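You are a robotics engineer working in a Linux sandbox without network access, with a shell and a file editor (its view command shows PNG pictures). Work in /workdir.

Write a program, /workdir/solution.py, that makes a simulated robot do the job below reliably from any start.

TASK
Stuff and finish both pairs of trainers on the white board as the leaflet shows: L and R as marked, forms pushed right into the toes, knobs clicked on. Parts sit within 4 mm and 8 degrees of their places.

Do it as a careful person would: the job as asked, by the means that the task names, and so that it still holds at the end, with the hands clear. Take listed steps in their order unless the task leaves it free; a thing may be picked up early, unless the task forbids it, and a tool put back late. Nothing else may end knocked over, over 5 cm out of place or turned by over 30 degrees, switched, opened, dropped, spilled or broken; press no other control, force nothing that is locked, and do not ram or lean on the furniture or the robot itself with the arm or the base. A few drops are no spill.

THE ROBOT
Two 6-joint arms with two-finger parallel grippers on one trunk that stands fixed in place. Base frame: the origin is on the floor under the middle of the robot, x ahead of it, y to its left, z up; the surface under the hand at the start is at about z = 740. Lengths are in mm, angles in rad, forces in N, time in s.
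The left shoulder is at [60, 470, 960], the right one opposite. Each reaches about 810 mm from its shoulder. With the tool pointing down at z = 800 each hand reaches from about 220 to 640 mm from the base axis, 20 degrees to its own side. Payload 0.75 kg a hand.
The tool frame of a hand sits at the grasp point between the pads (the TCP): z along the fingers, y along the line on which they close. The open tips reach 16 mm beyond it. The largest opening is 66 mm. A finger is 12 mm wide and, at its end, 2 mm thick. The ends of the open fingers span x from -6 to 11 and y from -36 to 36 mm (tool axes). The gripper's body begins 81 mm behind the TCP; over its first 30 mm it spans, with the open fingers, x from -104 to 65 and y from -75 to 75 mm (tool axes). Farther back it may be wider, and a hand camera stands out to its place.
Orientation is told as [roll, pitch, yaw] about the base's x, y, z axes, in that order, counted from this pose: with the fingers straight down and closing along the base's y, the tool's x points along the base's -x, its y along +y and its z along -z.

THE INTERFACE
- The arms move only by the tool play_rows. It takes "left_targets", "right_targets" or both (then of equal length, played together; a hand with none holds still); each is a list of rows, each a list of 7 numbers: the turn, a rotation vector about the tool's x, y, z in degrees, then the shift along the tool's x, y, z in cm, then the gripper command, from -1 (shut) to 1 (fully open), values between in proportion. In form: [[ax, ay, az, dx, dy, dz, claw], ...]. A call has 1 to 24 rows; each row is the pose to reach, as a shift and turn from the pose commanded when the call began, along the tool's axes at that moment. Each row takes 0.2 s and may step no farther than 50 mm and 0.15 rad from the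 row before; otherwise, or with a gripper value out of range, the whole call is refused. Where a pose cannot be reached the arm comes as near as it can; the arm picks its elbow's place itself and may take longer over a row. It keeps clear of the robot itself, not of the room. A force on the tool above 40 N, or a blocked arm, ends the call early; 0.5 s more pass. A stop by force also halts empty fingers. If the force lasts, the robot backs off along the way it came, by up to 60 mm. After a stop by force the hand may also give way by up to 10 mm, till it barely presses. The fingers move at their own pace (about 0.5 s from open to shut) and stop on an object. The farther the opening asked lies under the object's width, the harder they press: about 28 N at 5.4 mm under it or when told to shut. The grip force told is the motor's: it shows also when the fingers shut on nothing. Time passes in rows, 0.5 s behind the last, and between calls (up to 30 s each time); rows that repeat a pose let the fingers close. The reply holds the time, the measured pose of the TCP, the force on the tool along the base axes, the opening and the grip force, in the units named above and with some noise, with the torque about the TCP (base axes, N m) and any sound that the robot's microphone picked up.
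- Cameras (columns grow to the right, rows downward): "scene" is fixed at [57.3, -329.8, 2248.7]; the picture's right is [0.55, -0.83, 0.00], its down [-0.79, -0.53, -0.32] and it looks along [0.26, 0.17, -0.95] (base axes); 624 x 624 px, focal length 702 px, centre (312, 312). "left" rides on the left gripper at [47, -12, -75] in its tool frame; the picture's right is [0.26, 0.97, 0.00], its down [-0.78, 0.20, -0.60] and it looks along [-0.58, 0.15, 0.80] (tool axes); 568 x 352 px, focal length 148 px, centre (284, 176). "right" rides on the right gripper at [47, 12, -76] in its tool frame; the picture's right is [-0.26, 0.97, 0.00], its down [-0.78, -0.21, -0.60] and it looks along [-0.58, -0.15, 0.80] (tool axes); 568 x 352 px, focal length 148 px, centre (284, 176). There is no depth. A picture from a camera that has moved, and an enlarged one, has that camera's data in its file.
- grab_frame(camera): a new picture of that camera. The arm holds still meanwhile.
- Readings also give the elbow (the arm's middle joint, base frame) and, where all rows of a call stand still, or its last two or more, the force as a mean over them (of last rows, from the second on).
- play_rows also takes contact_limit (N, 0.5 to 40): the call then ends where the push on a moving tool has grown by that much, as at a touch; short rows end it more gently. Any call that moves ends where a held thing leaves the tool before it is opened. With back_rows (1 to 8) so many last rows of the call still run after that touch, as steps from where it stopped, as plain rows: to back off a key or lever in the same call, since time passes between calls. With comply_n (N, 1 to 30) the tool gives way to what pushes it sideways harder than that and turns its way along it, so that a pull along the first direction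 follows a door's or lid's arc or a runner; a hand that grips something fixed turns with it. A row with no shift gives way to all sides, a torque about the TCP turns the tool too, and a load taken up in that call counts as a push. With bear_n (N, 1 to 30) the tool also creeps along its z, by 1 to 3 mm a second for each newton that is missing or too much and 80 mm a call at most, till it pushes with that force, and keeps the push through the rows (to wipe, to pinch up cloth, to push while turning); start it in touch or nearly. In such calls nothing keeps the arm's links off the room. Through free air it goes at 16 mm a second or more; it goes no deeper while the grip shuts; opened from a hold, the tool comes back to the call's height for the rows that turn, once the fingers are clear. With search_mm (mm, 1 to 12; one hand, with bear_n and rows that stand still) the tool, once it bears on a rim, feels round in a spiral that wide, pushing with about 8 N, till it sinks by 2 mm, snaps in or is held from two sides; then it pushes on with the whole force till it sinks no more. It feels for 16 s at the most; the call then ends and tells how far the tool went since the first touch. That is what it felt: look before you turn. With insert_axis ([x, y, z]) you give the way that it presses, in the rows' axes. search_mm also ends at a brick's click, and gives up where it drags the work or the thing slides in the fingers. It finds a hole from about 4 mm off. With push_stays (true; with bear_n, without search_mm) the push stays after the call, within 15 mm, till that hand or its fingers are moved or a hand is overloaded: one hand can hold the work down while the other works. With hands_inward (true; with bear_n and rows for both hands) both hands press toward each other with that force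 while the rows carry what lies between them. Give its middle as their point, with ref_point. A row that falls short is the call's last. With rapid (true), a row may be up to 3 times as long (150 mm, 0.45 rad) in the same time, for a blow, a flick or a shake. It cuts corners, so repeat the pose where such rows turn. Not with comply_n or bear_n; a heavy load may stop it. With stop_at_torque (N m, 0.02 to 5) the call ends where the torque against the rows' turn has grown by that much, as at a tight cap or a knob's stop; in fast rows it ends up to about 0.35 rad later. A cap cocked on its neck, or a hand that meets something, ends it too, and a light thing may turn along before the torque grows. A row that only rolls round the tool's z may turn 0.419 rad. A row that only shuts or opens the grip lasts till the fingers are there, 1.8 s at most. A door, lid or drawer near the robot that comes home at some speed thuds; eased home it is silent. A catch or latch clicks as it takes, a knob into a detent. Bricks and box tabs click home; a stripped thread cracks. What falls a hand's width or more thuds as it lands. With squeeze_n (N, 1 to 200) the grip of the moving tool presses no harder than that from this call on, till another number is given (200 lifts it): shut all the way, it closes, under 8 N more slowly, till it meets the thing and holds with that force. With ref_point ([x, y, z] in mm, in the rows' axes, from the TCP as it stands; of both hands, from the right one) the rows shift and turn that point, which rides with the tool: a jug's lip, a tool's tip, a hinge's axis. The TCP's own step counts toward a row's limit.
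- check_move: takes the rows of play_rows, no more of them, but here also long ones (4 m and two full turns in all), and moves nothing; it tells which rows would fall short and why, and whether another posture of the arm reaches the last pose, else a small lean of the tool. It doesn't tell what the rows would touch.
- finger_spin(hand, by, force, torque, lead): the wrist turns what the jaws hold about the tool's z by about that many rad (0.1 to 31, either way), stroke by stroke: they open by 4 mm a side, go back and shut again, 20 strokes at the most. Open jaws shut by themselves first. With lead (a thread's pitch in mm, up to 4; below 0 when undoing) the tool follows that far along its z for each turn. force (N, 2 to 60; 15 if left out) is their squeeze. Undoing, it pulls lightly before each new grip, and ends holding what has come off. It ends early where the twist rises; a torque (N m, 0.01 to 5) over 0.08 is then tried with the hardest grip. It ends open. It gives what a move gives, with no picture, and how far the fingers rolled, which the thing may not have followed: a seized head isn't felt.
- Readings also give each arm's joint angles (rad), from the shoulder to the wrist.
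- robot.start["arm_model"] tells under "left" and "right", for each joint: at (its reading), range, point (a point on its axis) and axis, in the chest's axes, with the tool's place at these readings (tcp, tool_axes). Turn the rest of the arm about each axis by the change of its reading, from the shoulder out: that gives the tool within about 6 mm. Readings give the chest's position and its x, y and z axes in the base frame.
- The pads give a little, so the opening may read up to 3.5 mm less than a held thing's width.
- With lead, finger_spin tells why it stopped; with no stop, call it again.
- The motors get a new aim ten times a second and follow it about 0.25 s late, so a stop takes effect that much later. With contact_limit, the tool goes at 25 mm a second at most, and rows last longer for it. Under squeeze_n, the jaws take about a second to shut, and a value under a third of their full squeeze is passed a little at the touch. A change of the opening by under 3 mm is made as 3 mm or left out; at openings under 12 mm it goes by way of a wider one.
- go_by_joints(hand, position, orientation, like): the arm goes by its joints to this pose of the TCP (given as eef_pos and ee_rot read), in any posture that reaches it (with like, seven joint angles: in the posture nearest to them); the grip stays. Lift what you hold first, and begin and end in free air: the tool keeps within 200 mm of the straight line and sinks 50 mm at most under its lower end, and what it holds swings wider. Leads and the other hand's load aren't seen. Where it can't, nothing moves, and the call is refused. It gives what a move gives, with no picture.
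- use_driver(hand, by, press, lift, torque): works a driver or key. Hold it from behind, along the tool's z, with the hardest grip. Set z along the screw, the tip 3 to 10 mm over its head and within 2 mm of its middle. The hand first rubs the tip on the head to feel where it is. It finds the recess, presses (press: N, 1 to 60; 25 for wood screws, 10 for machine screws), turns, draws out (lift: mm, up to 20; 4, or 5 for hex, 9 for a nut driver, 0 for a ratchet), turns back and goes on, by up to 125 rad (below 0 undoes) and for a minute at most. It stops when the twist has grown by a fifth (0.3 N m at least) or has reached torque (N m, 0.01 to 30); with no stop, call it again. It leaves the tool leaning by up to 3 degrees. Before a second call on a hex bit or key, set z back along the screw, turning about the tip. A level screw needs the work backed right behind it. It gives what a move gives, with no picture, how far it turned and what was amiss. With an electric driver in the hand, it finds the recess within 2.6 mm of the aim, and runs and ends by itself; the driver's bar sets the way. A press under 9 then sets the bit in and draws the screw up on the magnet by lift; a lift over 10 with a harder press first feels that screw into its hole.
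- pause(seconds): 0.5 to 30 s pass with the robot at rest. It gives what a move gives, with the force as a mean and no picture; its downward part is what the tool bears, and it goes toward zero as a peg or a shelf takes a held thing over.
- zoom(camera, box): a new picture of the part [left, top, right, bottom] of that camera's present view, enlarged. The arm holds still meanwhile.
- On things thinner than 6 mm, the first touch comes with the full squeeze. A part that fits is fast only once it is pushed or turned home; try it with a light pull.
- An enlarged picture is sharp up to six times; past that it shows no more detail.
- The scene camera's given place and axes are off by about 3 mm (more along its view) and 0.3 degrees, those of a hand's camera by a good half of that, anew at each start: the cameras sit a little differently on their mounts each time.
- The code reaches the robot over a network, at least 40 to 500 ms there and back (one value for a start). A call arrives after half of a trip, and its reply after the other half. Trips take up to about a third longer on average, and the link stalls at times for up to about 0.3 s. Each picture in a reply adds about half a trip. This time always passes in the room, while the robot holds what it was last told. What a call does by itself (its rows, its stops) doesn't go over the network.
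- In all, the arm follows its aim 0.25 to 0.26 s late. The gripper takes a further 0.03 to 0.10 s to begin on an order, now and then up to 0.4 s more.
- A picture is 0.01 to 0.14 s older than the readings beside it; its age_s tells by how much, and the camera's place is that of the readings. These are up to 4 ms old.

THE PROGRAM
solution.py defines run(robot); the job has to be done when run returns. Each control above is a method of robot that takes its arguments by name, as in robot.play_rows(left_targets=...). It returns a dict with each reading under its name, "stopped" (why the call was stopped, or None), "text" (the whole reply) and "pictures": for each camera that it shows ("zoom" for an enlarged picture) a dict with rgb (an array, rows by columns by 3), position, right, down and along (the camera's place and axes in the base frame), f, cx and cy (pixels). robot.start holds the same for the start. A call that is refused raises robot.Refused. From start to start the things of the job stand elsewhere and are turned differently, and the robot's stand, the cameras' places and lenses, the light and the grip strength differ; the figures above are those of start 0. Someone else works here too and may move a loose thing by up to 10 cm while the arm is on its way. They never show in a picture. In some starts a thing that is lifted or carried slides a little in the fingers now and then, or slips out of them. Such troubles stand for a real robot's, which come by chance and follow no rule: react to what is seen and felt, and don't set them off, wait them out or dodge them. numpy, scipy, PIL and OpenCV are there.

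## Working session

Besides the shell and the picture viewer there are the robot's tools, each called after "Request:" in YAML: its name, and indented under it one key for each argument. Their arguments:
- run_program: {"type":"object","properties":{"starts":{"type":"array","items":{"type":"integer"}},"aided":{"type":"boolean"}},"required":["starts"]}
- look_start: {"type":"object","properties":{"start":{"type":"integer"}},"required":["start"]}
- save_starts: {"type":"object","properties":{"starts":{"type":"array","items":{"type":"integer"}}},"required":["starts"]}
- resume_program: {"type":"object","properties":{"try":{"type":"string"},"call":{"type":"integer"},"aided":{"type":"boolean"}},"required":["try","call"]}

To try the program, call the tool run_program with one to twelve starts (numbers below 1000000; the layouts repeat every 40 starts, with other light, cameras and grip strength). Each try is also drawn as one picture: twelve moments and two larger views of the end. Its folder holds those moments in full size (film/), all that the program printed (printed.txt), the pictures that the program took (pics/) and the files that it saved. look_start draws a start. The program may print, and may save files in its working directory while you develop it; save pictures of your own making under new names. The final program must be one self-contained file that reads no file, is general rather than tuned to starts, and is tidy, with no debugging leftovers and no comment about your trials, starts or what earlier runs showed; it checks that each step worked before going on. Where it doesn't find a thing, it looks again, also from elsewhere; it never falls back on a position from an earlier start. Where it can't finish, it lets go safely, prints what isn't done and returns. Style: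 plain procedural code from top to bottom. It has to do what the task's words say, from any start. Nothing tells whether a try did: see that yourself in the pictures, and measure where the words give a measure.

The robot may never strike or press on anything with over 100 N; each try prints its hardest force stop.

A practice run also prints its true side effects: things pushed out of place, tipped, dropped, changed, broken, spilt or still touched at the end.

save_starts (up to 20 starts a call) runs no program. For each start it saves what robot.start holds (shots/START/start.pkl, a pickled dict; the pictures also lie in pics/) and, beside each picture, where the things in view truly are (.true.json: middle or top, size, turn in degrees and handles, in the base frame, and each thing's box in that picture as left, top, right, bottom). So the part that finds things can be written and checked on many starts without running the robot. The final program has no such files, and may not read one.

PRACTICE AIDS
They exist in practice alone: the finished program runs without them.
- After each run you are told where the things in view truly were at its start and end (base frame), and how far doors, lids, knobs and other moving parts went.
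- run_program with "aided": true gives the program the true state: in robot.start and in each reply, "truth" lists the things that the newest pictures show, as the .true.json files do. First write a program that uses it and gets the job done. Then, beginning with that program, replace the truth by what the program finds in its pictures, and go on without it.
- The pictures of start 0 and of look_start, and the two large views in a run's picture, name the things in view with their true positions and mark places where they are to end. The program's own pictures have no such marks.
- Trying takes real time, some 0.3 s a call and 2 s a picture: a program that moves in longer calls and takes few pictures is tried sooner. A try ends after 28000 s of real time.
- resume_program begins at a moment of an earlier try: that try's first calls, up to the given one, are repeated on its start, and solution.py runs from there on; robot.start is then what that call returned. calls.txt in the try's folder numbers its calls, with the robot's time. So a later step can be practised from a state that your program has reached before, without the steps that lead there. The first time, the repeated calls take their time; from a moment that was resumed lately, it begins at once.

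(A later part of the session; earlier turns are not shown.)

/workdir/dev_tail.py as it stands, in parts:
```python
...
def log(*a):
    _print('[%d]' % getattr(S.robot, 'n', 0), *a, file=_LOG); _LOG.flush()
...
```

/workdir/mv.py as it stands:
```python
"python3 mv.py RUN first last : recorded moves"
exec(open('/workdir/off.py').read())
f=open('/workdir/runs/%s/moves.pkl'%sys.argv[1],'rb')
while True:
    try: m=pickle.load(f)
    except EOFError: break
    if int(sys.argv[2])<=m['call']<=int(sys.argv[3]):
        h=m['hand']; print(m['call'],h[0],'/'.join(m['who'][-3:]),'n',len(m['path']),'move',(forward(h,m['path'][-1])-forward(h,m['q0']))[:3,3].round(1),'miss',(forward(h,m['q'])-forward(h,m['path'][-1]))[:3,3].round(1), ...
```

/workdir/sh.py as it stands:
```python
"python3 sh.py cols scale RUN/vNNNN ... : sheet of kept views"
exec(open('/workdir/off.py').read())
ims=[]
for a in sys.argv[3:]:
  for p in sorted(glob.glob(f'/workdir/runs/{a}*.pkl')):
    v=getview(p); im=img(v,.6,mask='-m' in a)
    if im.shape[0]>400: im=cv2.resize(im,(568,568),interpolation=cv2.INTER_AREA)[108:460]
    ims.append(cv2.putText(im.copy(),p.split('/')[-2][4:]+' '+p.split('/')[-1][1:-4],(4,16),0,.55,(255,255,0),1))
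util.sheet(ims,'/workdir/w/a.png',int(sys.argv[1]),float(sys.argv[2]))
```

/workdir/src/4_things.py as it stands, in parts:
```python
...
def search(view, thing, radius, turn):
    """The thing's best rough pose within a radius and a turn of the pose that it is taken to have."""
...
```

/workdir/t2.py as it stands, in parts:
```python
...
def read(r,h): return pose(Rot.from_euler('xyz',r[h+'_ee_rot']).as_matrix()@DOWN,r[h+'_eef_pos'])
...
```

```bash
cd /workdir && sed -n '/STEP 36/,$p' runs/072_start131/log.txt | cut -c1-200 | grep -v lookout | head -30; echo; sed -n '/STEP 34/,/STEP 38/p' runs/072_start132/log.txt | cut -c1-200
```

```text
[948] STEP 36 ease_stand () cpu 69
[948] CHECKPOINT 37 call 948 clock 1737.0
[948] STEP 37 slot_card () cpu 69
[948]  leg card cost 3.0 right 99 to (119.0 -0.0 19.0 @180.0) 
[951]   card seen [-176.1 -218.2   41.8] tip 0.4 back 0.1 yaw 86.3 | truth [-175.9 -219.1   42. ] tilt 0 yaw -4
[951]   sight card True 38/42 (-176.0 -218.4 4.3 @-93.7) moved [-0.3  0.5] truth-me [ 0.2 -0.9  0.2] yaw -0.3 tilt 0/0
[961]   held width 48.9 q [ 0.84  0.92  0.85 -0.48  1.02  1.01] truth-me [-0.2 -1.  -7.6] yaw 0.1 tilt 1/0
[962]   grip 50/55 dp [ 2.8 -0.2  5.3] dr [-0.4 -0.3 -0.4]
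[963]   card to [119.   -0.   56.5] tip 0.0 back -0.0 yaw 0.0 q [ 0.84  0.97  0.83 -0.5   0.99  1.04]
[978]   seek aside [ 0.2 -2.1] lag -2.4
[979]   in width 48.9 q [ 0.84  0.96  0.85 -0.5   0.98  1.05] truth-me [-4.4  0.1 -0.1] yaw -0.1 tilt 5/0
[980]   let go dp [0. 0. 0.] dr [-0. -0.  0.] 48.9
[988]   card seen [115.4  -4.   61.4] tip 3.4 back 8.6 yaw -2.6 | truth [114.1  -3.1  53. ] tilt 7 yaw -90
[988]   sight card True 28/43 (121.0 -6.3 24.3 @-2.6) moved [ 4.7 -4. ] truth-me [-1.3  1.  -8.4] yaw 2.6 tilt 7/9
[988]   NUDGE
[995]   card seen [123.4  -1.3  52.2] tip 5.2 back -2.2 yaw -8.8 | truth [125.1  -2.1  42. ] tilt 53 yaw -91
[995]   card seen [123.4  -1.3  52.2] tip 5.2 back -2.2 yaw -8.8 | truth [125.1  -2.1  42. ] tilt 53 yaw -91
[995]   sight card False 21/40 (121.0 -6.3 24.3 @-2.6) moved [0. 0.] truth-me [  9.7   2.  -19.4] yaw 1.6 tilt 53/9
[995] Trouble: the card is not where it was
[995] RECOVER
[1005]   card seen [ 60.2 -10.5  50.6] tip 0.0 back -0.3 yaw 64.8 | truth [125.1  -2.1  42. ] tilt 53 yaw -91
[1008]   card seen [ 80.9 -12.7  50.5] tip 0.0 back -0.0 yaw -17.5 | truth [125.1  -2.1  42. ] tilt 53 yaw -91
[1015]   card seen [70.6 29.5 50.5] tip 0.0 back -0.0 yaw 23.8 | truth [125.1  -2.1  42. ] tilt 53 yaw -91
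[1084] survey False (-433.4 31.0 -740.0 @0.0) black_L_shoe(3.7 150.8 8.0 @-2.0) black_R_shoe(2.7 49.0 8.0 @0.2) orange_L_shoe(2.5 -51.1 8.0 @-0.2) orange_R_shoe(2.9 -149.5 8.0 @0.3) orange_ring(-108.7
[1084] Trouble: the card is not to be seen
[1084] RECOVER
[1093]   card seen [ 60.9 -11.1  50.5] tip 2.8 back -2.1 yaw 63.3 | truth [125.1  -2.1  42. ] tilt 53 yaw -91
[1095]   card seen [ 85.9 -16.1  50.5] tip 0.0 back -0.0 yaw 0.5 | truth [125.1  -2.1  42. ] tilt 53 yaw -91
[1102]   card seen [75.6 36.2 50.5] tip -0.1 back 0.1 yaw -5.4 | truth [125.1  -2.1  42. ] tilt 53 yaw -91
[1171] survey False (-433.4 31.0 -740.0 @0.0) black_L_shoe(3.7 150.8 8.0 @-2.0) black_R_shoe(2.7 49.0 8.0 @0.2) orange_L_shoe(2.5 -51.1 8.0 @-0.2) orange_R_shoe(2.9 -149.5 8.0 @0.3) orange_ring(-108.7

[1003] STEP 34 hang_ring ('black',) cpu 62
[1003]  leg black ring cost 4.0 left 8 to (-110.0 100.0 18.0 @0.0) 
[1008]   sight black ring True 60/64 (-189.9 -73.1 -0.0 @0.2) moved [1.2 0.8] truth-me [-0.6 -0.7  0. ] tilt 0/0
[1015]   held width 25.6 q [ 0.85  0.55  1.88 -1.41  0.56  2.05] truth-me [-1.6 -0.6  0.3] tilt 0/0
[1021]   seek aside [0. 0.] lag -1.4
[1022]   in width 25.6 q [ 0.85  0.65  1.86 -1.54  0.55  2.21] truth-me [-1.1 -1.   0.4] tilt 0/0
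[1022]   let go dp [0.1 0.5 0.6] dr [-0.  -0.1 -0.1] 25.6
[1025]   sight black ring True 54/64 (-109.2 100.5 16.0 @-0.0) moved [0.8 0.5] truth-me [-1.8 -1.  -0. ] tilt 0/0
[1025] CHECKPOINT 35 call 1025 clock 1889.2
[1025] STEP 35 hang_ring ('orange',) cpu 64
[1025]  leg orange ring cost 7.0 right 16 to (-110.0 -100.0 26.0 @-15.0) 
[1030]   sight orange ring True 38/42 (-178.9 -17.3 -0.0 @0.2) moved [0.3 0.9] truth-me [ 0.3 -1.5  0. ] tilt 0/0
[1038]   held width 25.0 q [ 0.98  0.83  1.22 -0.72  0.84  1.39] truth-me [-0.  -0.8 -0.7] tilt 1/0
[1104]   seek FAILED
[1105]   in width 25.0 q [ 0.97  0.87  1.22 -0.76  0.78  1.42] truth-me [ 0.1 -0.7 -0. ] tilt 1/0
[1105] Trouble: the orange ring does not go in
[1105] RECOVER
[1109]   let go dp [-0.6  0.   0.5] dr [-0.1 -0.   0. ] 25.0
[1123] survey True (-583.2 -65.5 -740.0 @0.2)  off [-3.31 -1.64  0.  ]
[1123]  leg orange ring cost 7.0 right 16 to (-110.0 -100.0 26.0 @-15.0) 
[1127]   sight orange ring True 37/42 (-180.1 -17.1 -0.0 @0.2) moved [-1.1  0.2] truth-me [ 0.4 -0.7  0. ] tilt 0/0
[1134]   held width 25.0 q [ 0.98  0.83  1.21 -0.72  0.85  1.39] truth-me [-0.1 -0.5 -0.2] tilt 0/0
[1204]   seek FAILED
[1205]   in width 25.0 q [ 0.97  0.86  1.23 -0.76  0.78  1.43] truth-me [ 0.3 -0.7  0.3] tilt 1/0
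[1205] Trouble: the orange ring does not go in
[1205] RECOVER
[1210]   let go dp [-0.1  0.2  0.6] dr [-0.1 -0.  -0.2] 25.0
[1224] survey True (-583.2 -65.5 -740.0 @0.2)  off [-3.31 -1.64  0.  ]
[1224]  leg orange ring cost 6.2 right 16 to (-110.0 -100.0 18.0 @-15.0) 
[1228]   sight orange ring True 33/42 (-180.3 -16.6 -0.0 @0.2) moved [-0.3  0.5] truth-me [-0.3 -1.2  0. ] tilt 0/0
[1235]   held width 25.0 q [ 0.99  0.82  1.23 -0.73  0.83  1.4 ] truth-me [ 0.3 -0.2  0.4] tilt 0/0
[1315]   seek FAILED
[1316]   in width 25.0 q [ 0.97  0.87  1.23 -0.78  0.77  1.43] truth-me [-0.3 -0.1  0.9] tilt 7/1
[1316] Trouble: the orange ring does not go in
[1316] RECOVER
[1323]   let go dp [0.1 0.2 0.7] dr [ 0.3 -0.4 -0.2] 25.0
[1337] survey True (-583.2 -65.5 -740.0 @0.2)  off [-3.31 -1.64  0.  ]
[1337]  leg orange ring cost 6.2 right 16 to (-110.0 -100.0 18.0 @-15.0) 
[1341]   sight orange ring True 37/42 (-179.2 -16.5 -0.0 @0.2) moved [1.1 0.2] truth-me [-0.4 -1.3  0. ] tilt 0/0
[1348]   held width 25.0 q [ 0.98  0.83  1.23 -0.73  0.83  1.4 ] truth-me [-0.3 -0.3  1. ] tilt 0/0
[1367]   seek aside [1.6 2.1] lag -1.9
[1368]   in width 25.0 q [ 0.99  0.91  1.2  -0.76  0.8   1.43] truth-me [-0.3 -0.1  0.9] tilt 1/0
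[1368]   let go dp [1.  1.  0.1] dr [ -0.6   0.1 -14.9] 25.0
[1371]   sight orange ring True 34/42 (-109.1 -99.1 16.0 @0.0) moved [0.9 0.9] truth-me [-0.3 -0.4 -0. ] tilt 0/0
[1371] CHECKPOINT 36 call 1371 clock 2480.7
[1371] STEP 36 ease_stand () cpu 77
[1371] CHECKPOINT 37 call 1371 clock 2480.7
[1371] STEP 37 slot_card () cpu 77
[1371]  leg card cost 6.7 left 57 to (119.0 -0.5 24.8 @0.0) 
[1377]   card seen [-179.2 -150.9   42.7] tip -4.6 back -1.7 yaw -68.8 | truth [-179.2 -150.8   42. ] tilt 5 yaw 21
[1377]   sight card True 37/43 (-180.3 -147.9 5.4 @-68.8) moved [ 0.1 -7.5] truth-me [ 0.   0.1 -0.7] yaw 0.0 tilt 5/4
[1383] Trouble: something keeps the hand from the card
[1383] RECOVER left dp [-2.2  2.4 -4. ] dr [0.2 0.6 0.2]
[1395] survey True (-583.2 -65.5 -740.0 @0.2)  off [-3.31 -1.64  0.  ]
[1395]  leg card cost 6.3 left 39 to (119.7 -0.3 24.1 @0.6) 
[1398]   card seen [-179.1 -150.4   42.4] tip -4.5 back -1.5 yaw -68.8 | truth [-179.2 -150.8   42. ] tilt 5 yaw 21
[1398]   sight card True 37/43 (-180.0 -147.5 5.1 @-68.8) moved [0.3 0.5] truth-me [-0.1 -0.4 -0.4] yaw 0.0 tilt 5/4
[1410]   held width 48.6 q [ 0.63  1.09  0.71 -0.61  0.46  1.  ] truth-me [-2.5  0.4 -1.5] yaw 0.3 tilt 10/9
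[1411]   grip 48/55 dp [1.2 0.2 0.2] dr [ 0.1  0.2 -1.2]
[1412]   card to [113.8   2.2  61. ] tip 4.0 back 9.0 yaw 0.6 q [ 0.64  1.13  0.7  -0.66  0.43  1.02]
[1418]   seek aside [0. 0.] lag -0.8
[1419]   in width 48.6 q [ 0.64  1.14  0.69 -0.66  0.43  1.01] truth-me [-1.6 -0.8 -1.2] yaw -0.8 tilt 11/9
[1420]   let go dp [0. 0. 0.] dr [-0.  0.  0.] 48.6
[1425]   card seen [120.1   0.4  53.1] tip -0.5 back -1.3 yaw 0.8 | truth [119.3   1.2  53. ] tilt 0 yaw 90
[1425]   sight card True 34/39 (119.3 0.7 15.7 @0.8) moved [-3.3  1.4] truth-me [-0.8  0.8 -0.1] yaw -0.7 tilt 0/1
[1425] CHECKPOINT 38 call 1425 clock 2574.9
[1425] STEP 38 review (0,) cpu 80
```

```bash
cd /workdir && for s in 127 120 123; do sed -n '/STEP 23/,/STEP 25/p' runs/072_start$s/log.txt | grep "pushed\|dragged\|fingers" | cut -c1-420; done; sed -n '/STEP 8/,/STEP 10/p' runs/072_start133/log.txt | grep "pushed\|dragged\|fingers" | cut -c1-420; python3 - <<'E'
exec(open('/workdir/off.py').read())
import re
L=open('/workdir/runs/072_start127/log.txt').read()
a=int(re.search(r'\[(\d+)\] STEP 24',L).group(1)); print(a)
E
```

```text
[719]   fingers 0.0 right
[765]   dragged -57.1,2,51 -30.9,-3,47 -57.7,3,52 -30.0,-3,47 -57.6,2,51 -31.4,1,49 -59.2,2,51 -31.5,3,51 -57.6,2,51 -33.0,4,52 -59.1,2,51 -33.1,3,52 -58.7,2,51 -33.3,0,52 -58.4,0,43 -56.0,-1,41 -50.0,2,39 -46.9,2,39 -34.7,-5,35 -26.3,-2,37 COLLAR shoe (9.1 -147.5 8.0 @0.0) tilt 0 form [29.   5.7 35. ] yaw 2 tilt 0
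[765]   fingers 1.1 right
[786]   pushed False -44.6,-4,43 -29.0,-4,31 -24.6,0,31 -22.6,-1,33 -20.5,-1,34 -17.0,-6,36 -14.1,-7,38 -15.4,-8,38 -14.1,-5,40 -26.2,-3,31 -24.2,-4,33 -22.1,-5,34 -18.3,-9,36 -15.4,-10,38 -16.6,-11,38 -15.5,-8,40 next [-15.9  -9.8   2.7]
[786]   fingers 0.9 right
[808]   pushed False -45.6,-2,41 -29.8,-2,29 -23.7,3,30 -21.0,-1,32 -17.8,0,35 -15.9,-4,36 -12.9,-6,37 -13.4,-6,40 -12.4,-5,39 -23.7,2,30 -21.0,-1,32 -17.7,-0,35 -15.8,-4,36 -12.8,-7,37 -13.4,-6,40 -12.3,-5,39 next [-12.8  -8.9   3.9]
[808]   fingers 0.9 right
[830]   pushed False -44.0,-3,42 -30.0,-3,29 -23.5,4,31 -19.4,-1,34 -15.5,-0,37 -13.0,-2,39 -11.7,-6,40 -12.4,-7,41 -11.1,-5,41 -23.9,4,31 -19.8,-1,34 -15.9,-0,37 -13.5,-2,39 -12.1,-5,40 -12.8,-6,41 -11.5,-4,41 next [-12.   -8.2   2.1]
[830]   fingers 0.9 right
[852]   pushed True -44.5,-2,41 -30.7,-2,28 -23.9,2,29 -19.0,-2,33 -14.1,-2,36 -12.4,-4,38 -9.8,-4,42 -12.6,-6,42 -9.8,-4,42 -23.7,2,29 -18.8,-1,33 -13.9,-2,36 -12.2,-3,38 -9.5,-4,42 -12.4,-5,42 -9.6,-4,42 next [-10.   -7.5   1.7]
[525]   fingers 0.0 right
[572]   dragged -57.3,1,51 -29.2,-5,46 -56.3,2,51 -29.4,-1,47 -57.7,1,51 -30.7,1,48 -56.9,2,51 -30.5,2,50 -56.4,1,51 -32.1,2,51 -57.7,1,50 -31.8,-0,51 -58.6,1,49 -31.1,0,50 -58.1,0,43 -55.8,-0,41 -49.0,-0,38 -43.1,-1,36 -34.4,-1,37 -26.6,-3,37 COLLAR shoe (11.2 -149.2 8.0 @1.3) tilt 0 form [29.   3.2 35. ] yaw 1 tilt 0
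[572]   fingers 0.2 right
[593]   pushed False -45.1,-2,42 -30.8,-1,27 -21.3,-0,26 -19.1,1,27 -17.8,-1,29 -14.1,-2,34 -11.3,-3,38 -15.1,-4,40 -13.6,-2,38 -21.6,-4,26 -19.5,-3,27 -18.1,-5,29 -14.3,-6,34 -11.4,-7,38 -15.2,-8,40 -13.8,-6,38 next [-11.9  -7.3   1. ]
[593]   fingers 0.2 right
[615]   pushed True -44.5,-2,41 -30.5,-0,27 -21.6,-0,26 -16.8,-1,30 -11.9,-2,37 -9.9,-1,41 -7.5,-2,42 -9.9,-3,45 -7.6,-1,46 -21.2,-1,26 -16.3,-2,30 -11.4,-3,37 -9.4,-2,41 -7.0,-3,42 -9.4,-4,45 -7.1,-2,46 next [-8.6 -6.6  1.8]
[691]   fingers 0.0 right
[738]   dragged -57.7,1,51 -30.2,-3,46 -58.6,1,51 -30.3,-1,48 -57.8,1,51 -30.0,-0,49 -58.2,2,51 -31.8,3,51 -57.8,1,51 -31.7,2,51 -57.3,2,50 -31.0,1,51 -58.6,2,49 -31.6,1,51 -58.4,0,42 -55.4,0,39 -49.1,1,37 -42.1,-1,35 -34.3,-3,35 -27.5,-3,35 COLLAR shoe (10.2 -147.7 8.0 @-1.9) tilt 0 form [27.9  3.7 35. ] yaw 3 tilt 0
[738]   fingers 0.9 right
[759]   pushed False -45.1,-3,41 -30.6,-3,28 -23.2,2,28 -20.1,-1,29 -18.7,-1,31 -16.3,-2,33 -13.5,-3,36 -15.3,-6,37 -14.3,-3,37 -25.3,0,28 -22.2,-3,29 -20.8,-3,31 -18.4,-4,33 -15.5,-5,36 -17.3,-7,37 -16.4,-5,37 next [-16.   -9.1   3.8]
[759]   fingers 0.5 right
[781]   pushed False -43.5,-2,40 -30.1,-2,26 -21.8,-2,24 -18.1,0,26 -15.8,-0,29 -12.7,-1,34 -10.2,-3,38 -13.3,-2,40 -11.5,-2,41 -21.7,-2,24 -18.0,-1,26 -15.7,-1,29 -12.6,-1,34 -10.1,-4,38 -13.1,-3,40 -11.4,-3,41 next [-10.6  -7.7   3.5]
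[781]   fingers 0.4 right
[803]   pushed True -43.5,-2,41 -28.9,-5,29 -21.1,-2,28 -16.3,-1,33 -10.9,-5,38 -9.7,-4,40 -9.2,-5,41 -11.0,-3,43 -8.4,-4,44 -21.0,-2,28 -16.2,-1,33 -10.8,-4,38 -9.6,-4,40 -9.1,-5,41 -10.9,-3,43 -8.4,-4,44 next [-9.  -7.   3.3]
[168]   fingers 0.0 left
[205]   dragged -56.9,-0,51 -29.6,4,47 -58.3,-0,51 -29.4,1,48 -58.5,-1,51 -29.9,-2,50 -56.8,-3,51 -29.4,-2,51 -58.5,-1,51 -29.1,-1,51 -58.2,-0,43 -55.4,1,41 -48.5,-2,39 -42.4,1,36 -33.8,2,36 -26.6,4,37 COLLAR shoe (11.4 149.7 8.0 @-1.1) tilt 0 form [28.1 -4.2 35. ] yaw -3 tilt 0
[205]   fingers 0.2 left
[226]   pushed False -44.9,1,42 -30.2,2,27 -21.4,1,26 -19.5,0,28 -17.4,0,29 -15.7,2,31 -12.4,3,35 -15.3,3,38 -13.8,-0,37 -20.3,6,26 -18.4,4,28 -16.4,4,29 -14.6,6,31 -11.3,7,35 -14.1,8,38 -12.7,4,37 next [-11.8  -7.    2.1]
[226]   fingers 0.2 left
[248]   pushed True -43.5,1,41 -30.9,2,27 -21.1,-1,27 -16.4,1,30 -11.8,1,35 -9.7,1,39 -7.2,3,41 -10.2,3,43 -8.5,3,42 -21.6,1,27 -16.8,2,30 -12.2,2,35 -10.2,2,39 -7.6,4,41 -10.6,4,43 -8.9,4,42 next [-8.3 -6.3  0.5]
765
```

```bash
cd /workdir && python3 sh.py 2 1 072_start131/v0951 072_start131/v0962 072_start131/v0979 072_start131/v0988 072_start131/v0995 072_start132/v1105; python3 mv.py 072_start131 951 995 | cut -c1-200
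```

```text
951 r take/come_down/glide n 4 move [  0.9   1.4 -45.4] miss [0.3 0.2 2.5] q [ 0.43  0.01  2.6   1.32  0.58 -2.23] [2.9, 0.5, 5.5] 66.0
952 r come_down/settle/glide n 1 move [-0.3 -0.2 -2.5] miss [-0.9 -1.   1. ] q [ 0.43  0.01  2.6   1.31  0.58 -2.2 ] [-2.0, -1.9, 6.4] 66.0
953 r come_down/settle/glide n 1 move [ 1.3  1.5 -1.5] miss [-0.7 -0.5  1.1] q [ 0.43  0.01  2.6   1.32  0.57 -2.23] [-5.6, -5.0, 2.5] 66.0
954 r take/come_down/glide n 3 move [  0.8  -0.3 -12.9] miss [ 1.2 -0.9  2.2] q [ 0.42  0.06  2.6   1.41  0.57 -2.34] [3.0, 0.6, 4.9] 66.0
955 r take/settle/glide n 1 move [-1.2  0.9 -2.2] miss [ 0.4 -0.   2. ] q [ 0.43  0.06  2.6   1.42  0.56 -2.34] [2.5, -0.2, 5.7] 66.0
957 r fetch/take/glide n 4 move [-0.9  0.7 19. ] miss [-0.5 -2.   0.3] q [ 0.42 -0.03  2.6   1.27  0.59 -2.16] [-1.7, -0.1, -9.6] 48.9
958 r fetch/take/glide n 3 move [-1.   2.6 35.4] miss [-1.9 -0.9  0.3] q [ 0.43 -0.16  2.56  1.05  0.66 -1.9 ] [-0.7, -0.2, -11.2] 48.9
959 r fetch/reach/travel n 18 move [287.  215.5 -20.2] miss [-4.4 -2.6 -2.9] q [ 0.84  0.92  0.85 -0.48  1.02  1.01] [4.6, 6.4, 5.7] 48.9
962 r slot_card/put_card/glide n 1 move [3.9 3.1 8.8] miss [-1.3 -1.8 -1. ] q [ 0.84  0.93  0.81 -0.47  1.05  1.01] [-21.2, -22.2, -0.9] 48.9
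963 r lower_into/seek/glide n 2 move [  1.3   1.7 -11. ] miss [-2.4 -1.6 -0.6] q [ 0.84  0.94  0.83 -0.48  1.02  1.01] [4.7, 5.1, 4.5] 48.9
964 r seek/settle/glide n 1 move [2.4 1.6 0.6] miss [-1.9 -0.7 -1.1] q [ 0.84  0.95  0.82 -0.48  1.03  1.02] [-17.4, -19.9, -0.5] 48.9
965 r seek/settle/glide n 1 move [2.9 1.1 1.7] miss [-1.8 -0.9 -0.4] q [ 0.84  0.95  0.81 -0.48  1.03  1.02] [-19.9, -21.5, 0.4] 48.9
966 r seek/press/glide n 6 move [  0.9   0.3 -17.6] miss [ 3.1 -1.6 10.4] q [ 0.84  0.96  0.83 -0.51  0.99  1.03] [7.4, 8.2, 11.3] 48.9
967 r lower_into/seek/glide n 2 move [-4.3  2.8  7. ] miss [-1.1 -0.2  1.1] q [ 0.84  0.95  0.82 -0.48  1.02  1.03] [3.7, 2.7, -7.6] 48.9
968 r seek/settle/glide n 1 move [ 1.1  0.2 -1.1] miss [-0.8 -0.6  0.9] q [ 0.84  0.95  0.82 -0.48  1.03  1.04] [-16.6, -18.7, 0.5] 48.9
969 r seek/settle/glide n 1 move [ 1.2  0.9 -1.3] miss [-0.3 -1.3  0.6] q [ 0.84  0.95  0.81 -0.48  1.03  1.03] [-1.7, -1.1, 2.9] 48.9
970 r seek/settle/glide n 1 move [ 0.3  1.9 -0.7] miss [-0.8  0.1  0.2] q [ 0.84  0.95  0.81 -0.48  1.03  1.04] [-10.8, -13.0, 1.1] 48.9
971 r seek/settle/glide n 1 move [ 1.  -0.6  0. ] miss [-0.2 -0.4 -0.9] q [ 0.84  0.95  0.81 -0.49  1.03  1.03] [-1.0, -0.4, 2.0] 48.9
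972 r seek/press/glide n 6 move [ -0.3  -0.2 -16.2] miss [ 4.9 -1.2 12.4] q [ 0.84  0.96  0.83 -0.51  0.99  1.04] [7.0, 7.7, 12.3] 48.9
973 r lower_into/seek/glide n 1 move [-3.7 -1.8  5. ] miss [-2.3 -1.4 -3.7] q [ 0.84  0.94  0.84 -0.48  1.02  1.02] [16.8, 19.4, -4.6] 48.9
974 r seek/settle/glide n 1 move [2.3 1.4 3.7] miss [-1.5 -1.7 -3.7] q [ 0.83  0.94  0.84 -0.49  1.01  1.02] [-18.7, -19.1, -1.2] 48.9
975 r seek/settle/glide n 1 move [2.2 2.6 5.6] miss [-1.8 -0.8 -2.8] q [ 0.84  0.94  0.83 -0.48  1.02  1.02] [-19.7, -21.7, -1.3] 48.9
976 r seek/settle/glide n 1 move [2.4 0.8 3.3] miss [-1.6 -0.6 -1.7] q [ 0.83  0.94  0.82 -0.48  1.02  1.02] [-16.9, -17.9, -0.8] 48.9
977 r seek/press/glide n 7 move [  0.4  -0.5 -18.1] miss [-2.5  0.2 -0.9] q [ 0.84  0.96  0.85 -0.5   0.98  1.05] [-13.0, -14.6, 3.1] 48.9
979 r put_card/press/glide n 1 move [ 0. -0.  0.] miss [ 0.   0.1 -0. ] q [ 0.84  0.96  0.85 -0.5   0.98  1.04] [-6.9, -8.4, 2.7] 48.9
981 r put_card/let_go/glide n 4 move [ 2.   2.2 30.1] miss [-0.9 -0.7  1.1] q [ 0.84  0.93  0.8  -0.47  1.05  1.  ] [-3.2, -4.7, -8.6] 57.9
982 r reach/park/travel n 33 move [-421.  -676.9  146.7] miss [-1.2  1.4  0.3] q [-1.3  -0.32  2.04 -0.    1.43  0.  ] [3.2, -6.6, 4.0] 57.9
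984 l go_to_look/reach/travel n 26 move [ 388.5 -728.5 -123.8] miss [-1.  -1.5 -2. ] q [ 0.88  0.84  0.93 -0.3   0.81  0.5 ] [-11.6, 11.4, 1.3] 29.7
988 l nudge_card/reach/travel n 3 move [ 7.7 -2.3 -9.3] miss [ 0.7  0.3 -1. ] q [ 0.91  0.8   1.14 -0.73  0.54  0.99] [14.5, -20.1, -4.8] 0.0
989 l slot_card/nudge_card/glide n 3 move [ -1.   -0.3 -36. ] miss [ 0.1  0.8 -1.5] q [ 0.91  0.86  1.16 -0.82  0.48  1.09] [2.9, -4.5, 4.7] 0.0
990 l nudge_card/press/glide n 10 move [18.8 -0.8 -6.5] miss [ 0.8  0.5 -0.9] q [ 0.88  0.92  1.07 -0.76  0.48  1.02] [-13.3, 17.3, 4.9] 0.0
991 l slot_card/nudge_card/glide n 11 move [-19.4  -0.5  45.9] miss [ 0.  -1.4  1.4] q [ 0.91  0.8   1.13 -0.73  0.54  1.  ] [0.7, -3.1, -7.7] 0.0
992 l go_to_look/reach/travel n 3 move [-7.1  5.4  9.6] miss [ 1.5  0.1 -0.9] q [ 0.88  0.84  0.93 -0.3   0.82  0.52] [-12.5, 14.2, 0.9] 0.0
995 l clear_hands/park/travel n 26 move [-388.1  733.1  126.4] miss [ 0.3 -1.2  2.6] q [-1.3  -0.33  2.03 -0.    1.43  0.01] [4.3, 11.5, 3.0] 66.0
```

View /workdir/w/a.png

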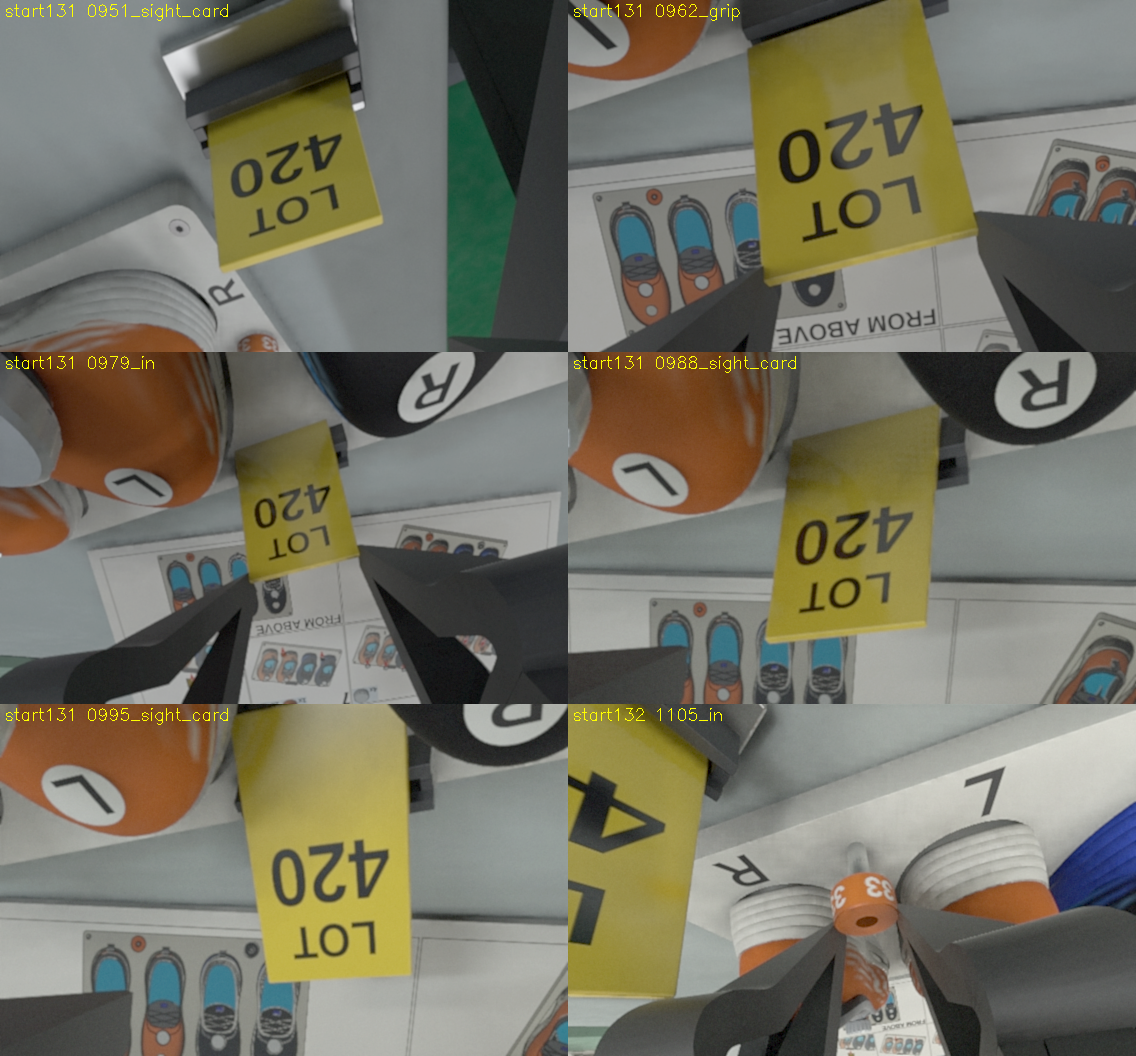

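```bash
cd /workdir && for f in runs/066_*/log.txt runs/072_*/log.txt; do echo -n "$(echo $f | cut -d/ -f2) "; grep -m1 "sight card" $f | sed 's/.*True//; s/truth-me.*tilt/tilt/' | tr '\n' ' '; sed -n '/STEP 37/,/STEP 38/p' $f | grep "seek\| in width\|NUDGE" | sed 's/q \[[^]]*\]//; s/\[[0-9]*\] *//; s/in width [0-9.]*//' | tr '\n' ' ' ; echo; done | cut -c1-230; grep -h -A12 "STEP 3[45]" runs/066_*/log.txt runs/072_*/log.txt | grep "leg.*ring\|seek" | sed 's/.*cost//; s/.*seek aside//; s/to (.*//' | tr '\n' ' ' | tr -s ' '
```

```text
066_start41  36/43 (-168.6 -167.5 4.9 @-90.3) moved [0.4 0.7] tilt 0/0 seek aside [0. 0.] lag -2.1   truth-me [-0.2 -0.9 -1.4] yaw -0.3 tilt 0/0 
066_start42  37/43 (-163.9 -83.1 4.7 @-76.1) moved [ 0.5 -0.6] tilt 0/0 seek aside [0. 0.] lag 1.1   truth-me [-2.   0.6 -0.6] yaw 0.1 tilt 1/3 
066_start43  40/42 (-173.5 -160.4 4.7 @-94.9) moved [-0.1 -0.7] tilt 0/0 seek aside [0. 0.] lag -1.4   truth-me [-0.4 -1.3 -0.8] yaw 1.2 tilt 16/14 
066_start45  43/43 (-185.5 -166.8 5.5 @-84.8) moved [0.7 0.3] tilt 0/0 seek aside [0. 0.] lag -1.7   truth-me [-0.6  0.2 -1.8] yaw 0.3 tilt 2/0 
066_start46  34/42 (-185.5 -159.8 5.0 @-89.6) moved [ 0.5 -0.3] tilt 0/0 seek aside [0. 0.] lag 0.8   truth-me [-0.6 -1.1 -1. ] yaw -4.2 tilt 22/22 
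066_start50  40/42 (-167.1 -152.8 5.6 @83.8) moved [ 0.4 -0.6] tilt 0/0 seek aside [0. 0.] lag -1.9   truth-me [ 0.4  1.  -1.6] yaw -0.1 tilt 1/0 
066_start52  37/40 (-186.8 -141.0 5.0 @-63.1) moved [-13.7  -1.7] tilt 5/4 seek aside [0. 0.] lag -0.8   truth-me [-1.2 -2.6 -0.3] yaw -1.0 tilt 12/11 
066_start53  36/38 (-171.5 -171.8 5.1 @-89.2) moved [0.1 0.3] tilt 0/0 seek aside [0. 0.] lag -1.6   truth-me [-0.4  0.  -0.9] yaw 0.4 tilt 2/0 
066_start54  31/42 (-168.4 -168.4 4.9 @-89.8) moved [ 0.6 -0.5] tilt 0/0 seek aside [0. 0.] lag -1.2   truth-me [-0.5 -0.  -0.4] yaw -3.2 tilt 21/19 
066_start56 [920]   sight card False 21/28 (-180.3 -129.6 5.0 @73.7) moved [0. 0.] tilt 8/0 seek aside [-1.1  1. ] lag 0.6   truth-me [-1.  -0.7 -0.9] yaw -2.6 tilt 20/18 
066_start57  39/42 (-185.9 -146.9 5.3 @-97.3) moved [-0.1 -0.1] tilt 0/0 seek aside [0. 0.] lag -2.1   truth-me [-0.3 -0.4 -1.4] yaw 0.2 tilt 0/0 
066_start58  41/43 (-160.8 -152.2 5.1 @-92.8) moved [ 0.3 -1.1] tilt 0/0 seek aside [0. 0.] lag -1.2   truth-me [-0.8 -0.5 -0.9] yaw 1.4 tilt 15/14 
072_start120  37/40 (-180.2 -176.5 4.8 @83.2) moved [0.4 0.8] tilt 0/0 seek aside [0. 0.] lag -1.9   truth-me [-0.6  1.9 -0.7] yaw -0.0 tilt 1/0 
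072_start122  34/42 (-165.5 -82.0 3.7 @-76.1) moved [-1.3  0.9] tilt 3/1 seek aside [0. 0.] lag -0.6   truth-me [-1.9  0.1  0.1] yaw 0.3 tilt 3/3 
072_start123  40/43 (-172.8 -160.6 4.8 @-94.8) moved [ 0.8 -0.9] tilt 0/0 seek aside [ 0.2 -2.1] lag -3.0   truth-me [-0.2 -0.2 -0.6] yaw -0.9 tilt 14/11 
072_start124  39/43 (-174.8 -177.2 5.1 @-94.9) moved [0.2 1.1] tilt 0/0 seek aside [0. 0.] lag 0.5   truth-me [-1.7  0.2 -2.3] yaw 0.0 tilt 4/3 
072_start127  42/43 (-186.2 -156.8 5.0 @-83.0) moved [ 0.6 -0. ] tilt 0/0 seek aside [0. 0.] lag -2.1   truth-me [-0.7  0.  -1.4] yaw 1.2 tilt 2/0 
072_start128  39/43 (-187.1 -169.9 5.1 @-82.8) moved [ 0.4 -0.1] tilt 0/0 seek aside [0. 0.] lag -2.3   truth-me [ 0.4  0.4 -0.2] yaw 1.2 tilt 2/0 
072_start131  38/42 (-176.0 -218.4 4.3 @-93.7) moved [-0.3  0.5] tilt 0/0 seek aside [ 0.2 -2.1] lag -2.4   truth-me [-4.4  0.1 -0.1] yaw -0.1 tilt 5/0 NUDGE 
072_start132  37/43 (-180.3 -147.9 5.4 @-68.8) moved [ 0.1 -7.5] tilt 5/4 seek aside [0. 0.] lag -0.8   truth-me [-1.6 -0.8 -1.2] yaw -0.8 tilt 11/9 
072_start133  39/41 (-171.6 -172.4 5.3 @-89.1) moved [-0.2 -0.4] tilt 0/0 seek aside [0. 0.] lag -2.2   truth-me [-0.6 -0.2 -1.3] yaw 0.1 tilt 0/0 
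072_start135  31/42 (-162.5 -173.1 4.4 @84.9) moved [-0. -0.] tilt 0/0 seek aside [0. 0.] lag -2.6   truth-me [-0.2 -1.2 -0.1] yaw 0.0 tilt 6/4 
072_start138  38/42 (-160.4 -152.0 5.2 @-92.8) moved [ 1.2 -0.8] tilt 0/0 seek aside [-1.1  1. ] lag -0.3   truth-me [-0.6 -0.9 -0.8] yaw 1.4 tilt 17/14 
072_start139  37/43 (-168.7 -168.1 5.5 @-90.2) moved [0.1 1.4] tilt 0/0 seek aside [0. 0.] lag -2.0   truth-me [-0.7 -2.4 -0.5] yaw -0.2 tilt 1/0 
 10.1 right 134 4.4 right 19 [0. 0.] lag -0.4 4.6 right 97 [0. 0.] lag -0.5 7.3 right 3 4.0 left 228 [0. 0.] lag -0.5 16.3 right 63 [0. 0.] lag 0.4 4.8 left 218 [0. 0.] lag -1.6 4.6 right 7 [0. 0.] lag -0.2 7.4 right 123 4.0 left 8 [0. 0.] lag 0.2 5.9 left 8 [0. 0.] lag 0.8 3.7 left 228 [0. 0.] lag -1.1 4.6 right 7 [0. 0.] lag 0.3 4.0 left 8 [0. 0.] lag -0.6 6.9 left 169 [0. 0.] lag 0.6 4.0 left 8 [0. 0.] lag 0.2 7.1 right 130 [4. 1.5] lag 0.4 4.0 left 8 [0. 0.] lag 0.9 4.4 left 9 [0. 0.] lag -0.7 4.1 left 238 [0. 0.] lag -0.7 4.6 right 7 [0. 0.] lag 2.2 4.0 left 8 [0. 0.] lag -0.7 7.4 right 226 [-1.1 1. ] lag 1.9 4.0 left 8 [0. 0.] lag -1.0 7.8 left 227 [0. 0.] lag -0.6 4.0 left 188 [0. 0.] lag -1.6 6.9 right 9 [0. 0.] lag -1.0 4.9 right 219 [0. 0.] lag -1.7 4.7 right 59 [0. 0.] lag -1.5 7.5 right 3 4.4 left 188 [0. 0.] lag -0.6 16.8 right 64 [0. 0.] lag -0.5 4.8 left 218 [0. 0.] lag -0.4 4.6 right 7 [0. 0.] lag -1.2 4.0 left 238 [-1.1 1. ] lag 0.9 6.3 right 8 [0. 0.] lag -0.1 4.4 left 228 [0. 0.] lag 1.0 6.1 left 187 [0. 0.] lag -1.6 4.0 left 168 [0. 0.] lag -1.6 6.0 right 187 [0. 0.] lag -1.1 4.7 left 137 [0. 0.] lag -0.8 7.5 right 3 4.0 right 48 [0. 0.] lag 0.9 4.0 left 8 [0. 0.] lag -1.4 7.0 right 16 [1104] seek FAILED 7.0 right 16 4.0 left 8 [0. 0.] lag -0.0 5.9 left 8 [0. 0.] lag 1.5 4.0 left 228 [0. 0.] lag -1.6 5.2 left 7 [0.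 0.] lag -1.2 4.0 left 188 [0. 0.] lag 0.2 6.2 right 9 [ 0.2 -2.1] lag 0.4 4.0 left 8 [0. 0.] lag 1.1 6.2 left 7 [0. 0.] lag 0.1 
```

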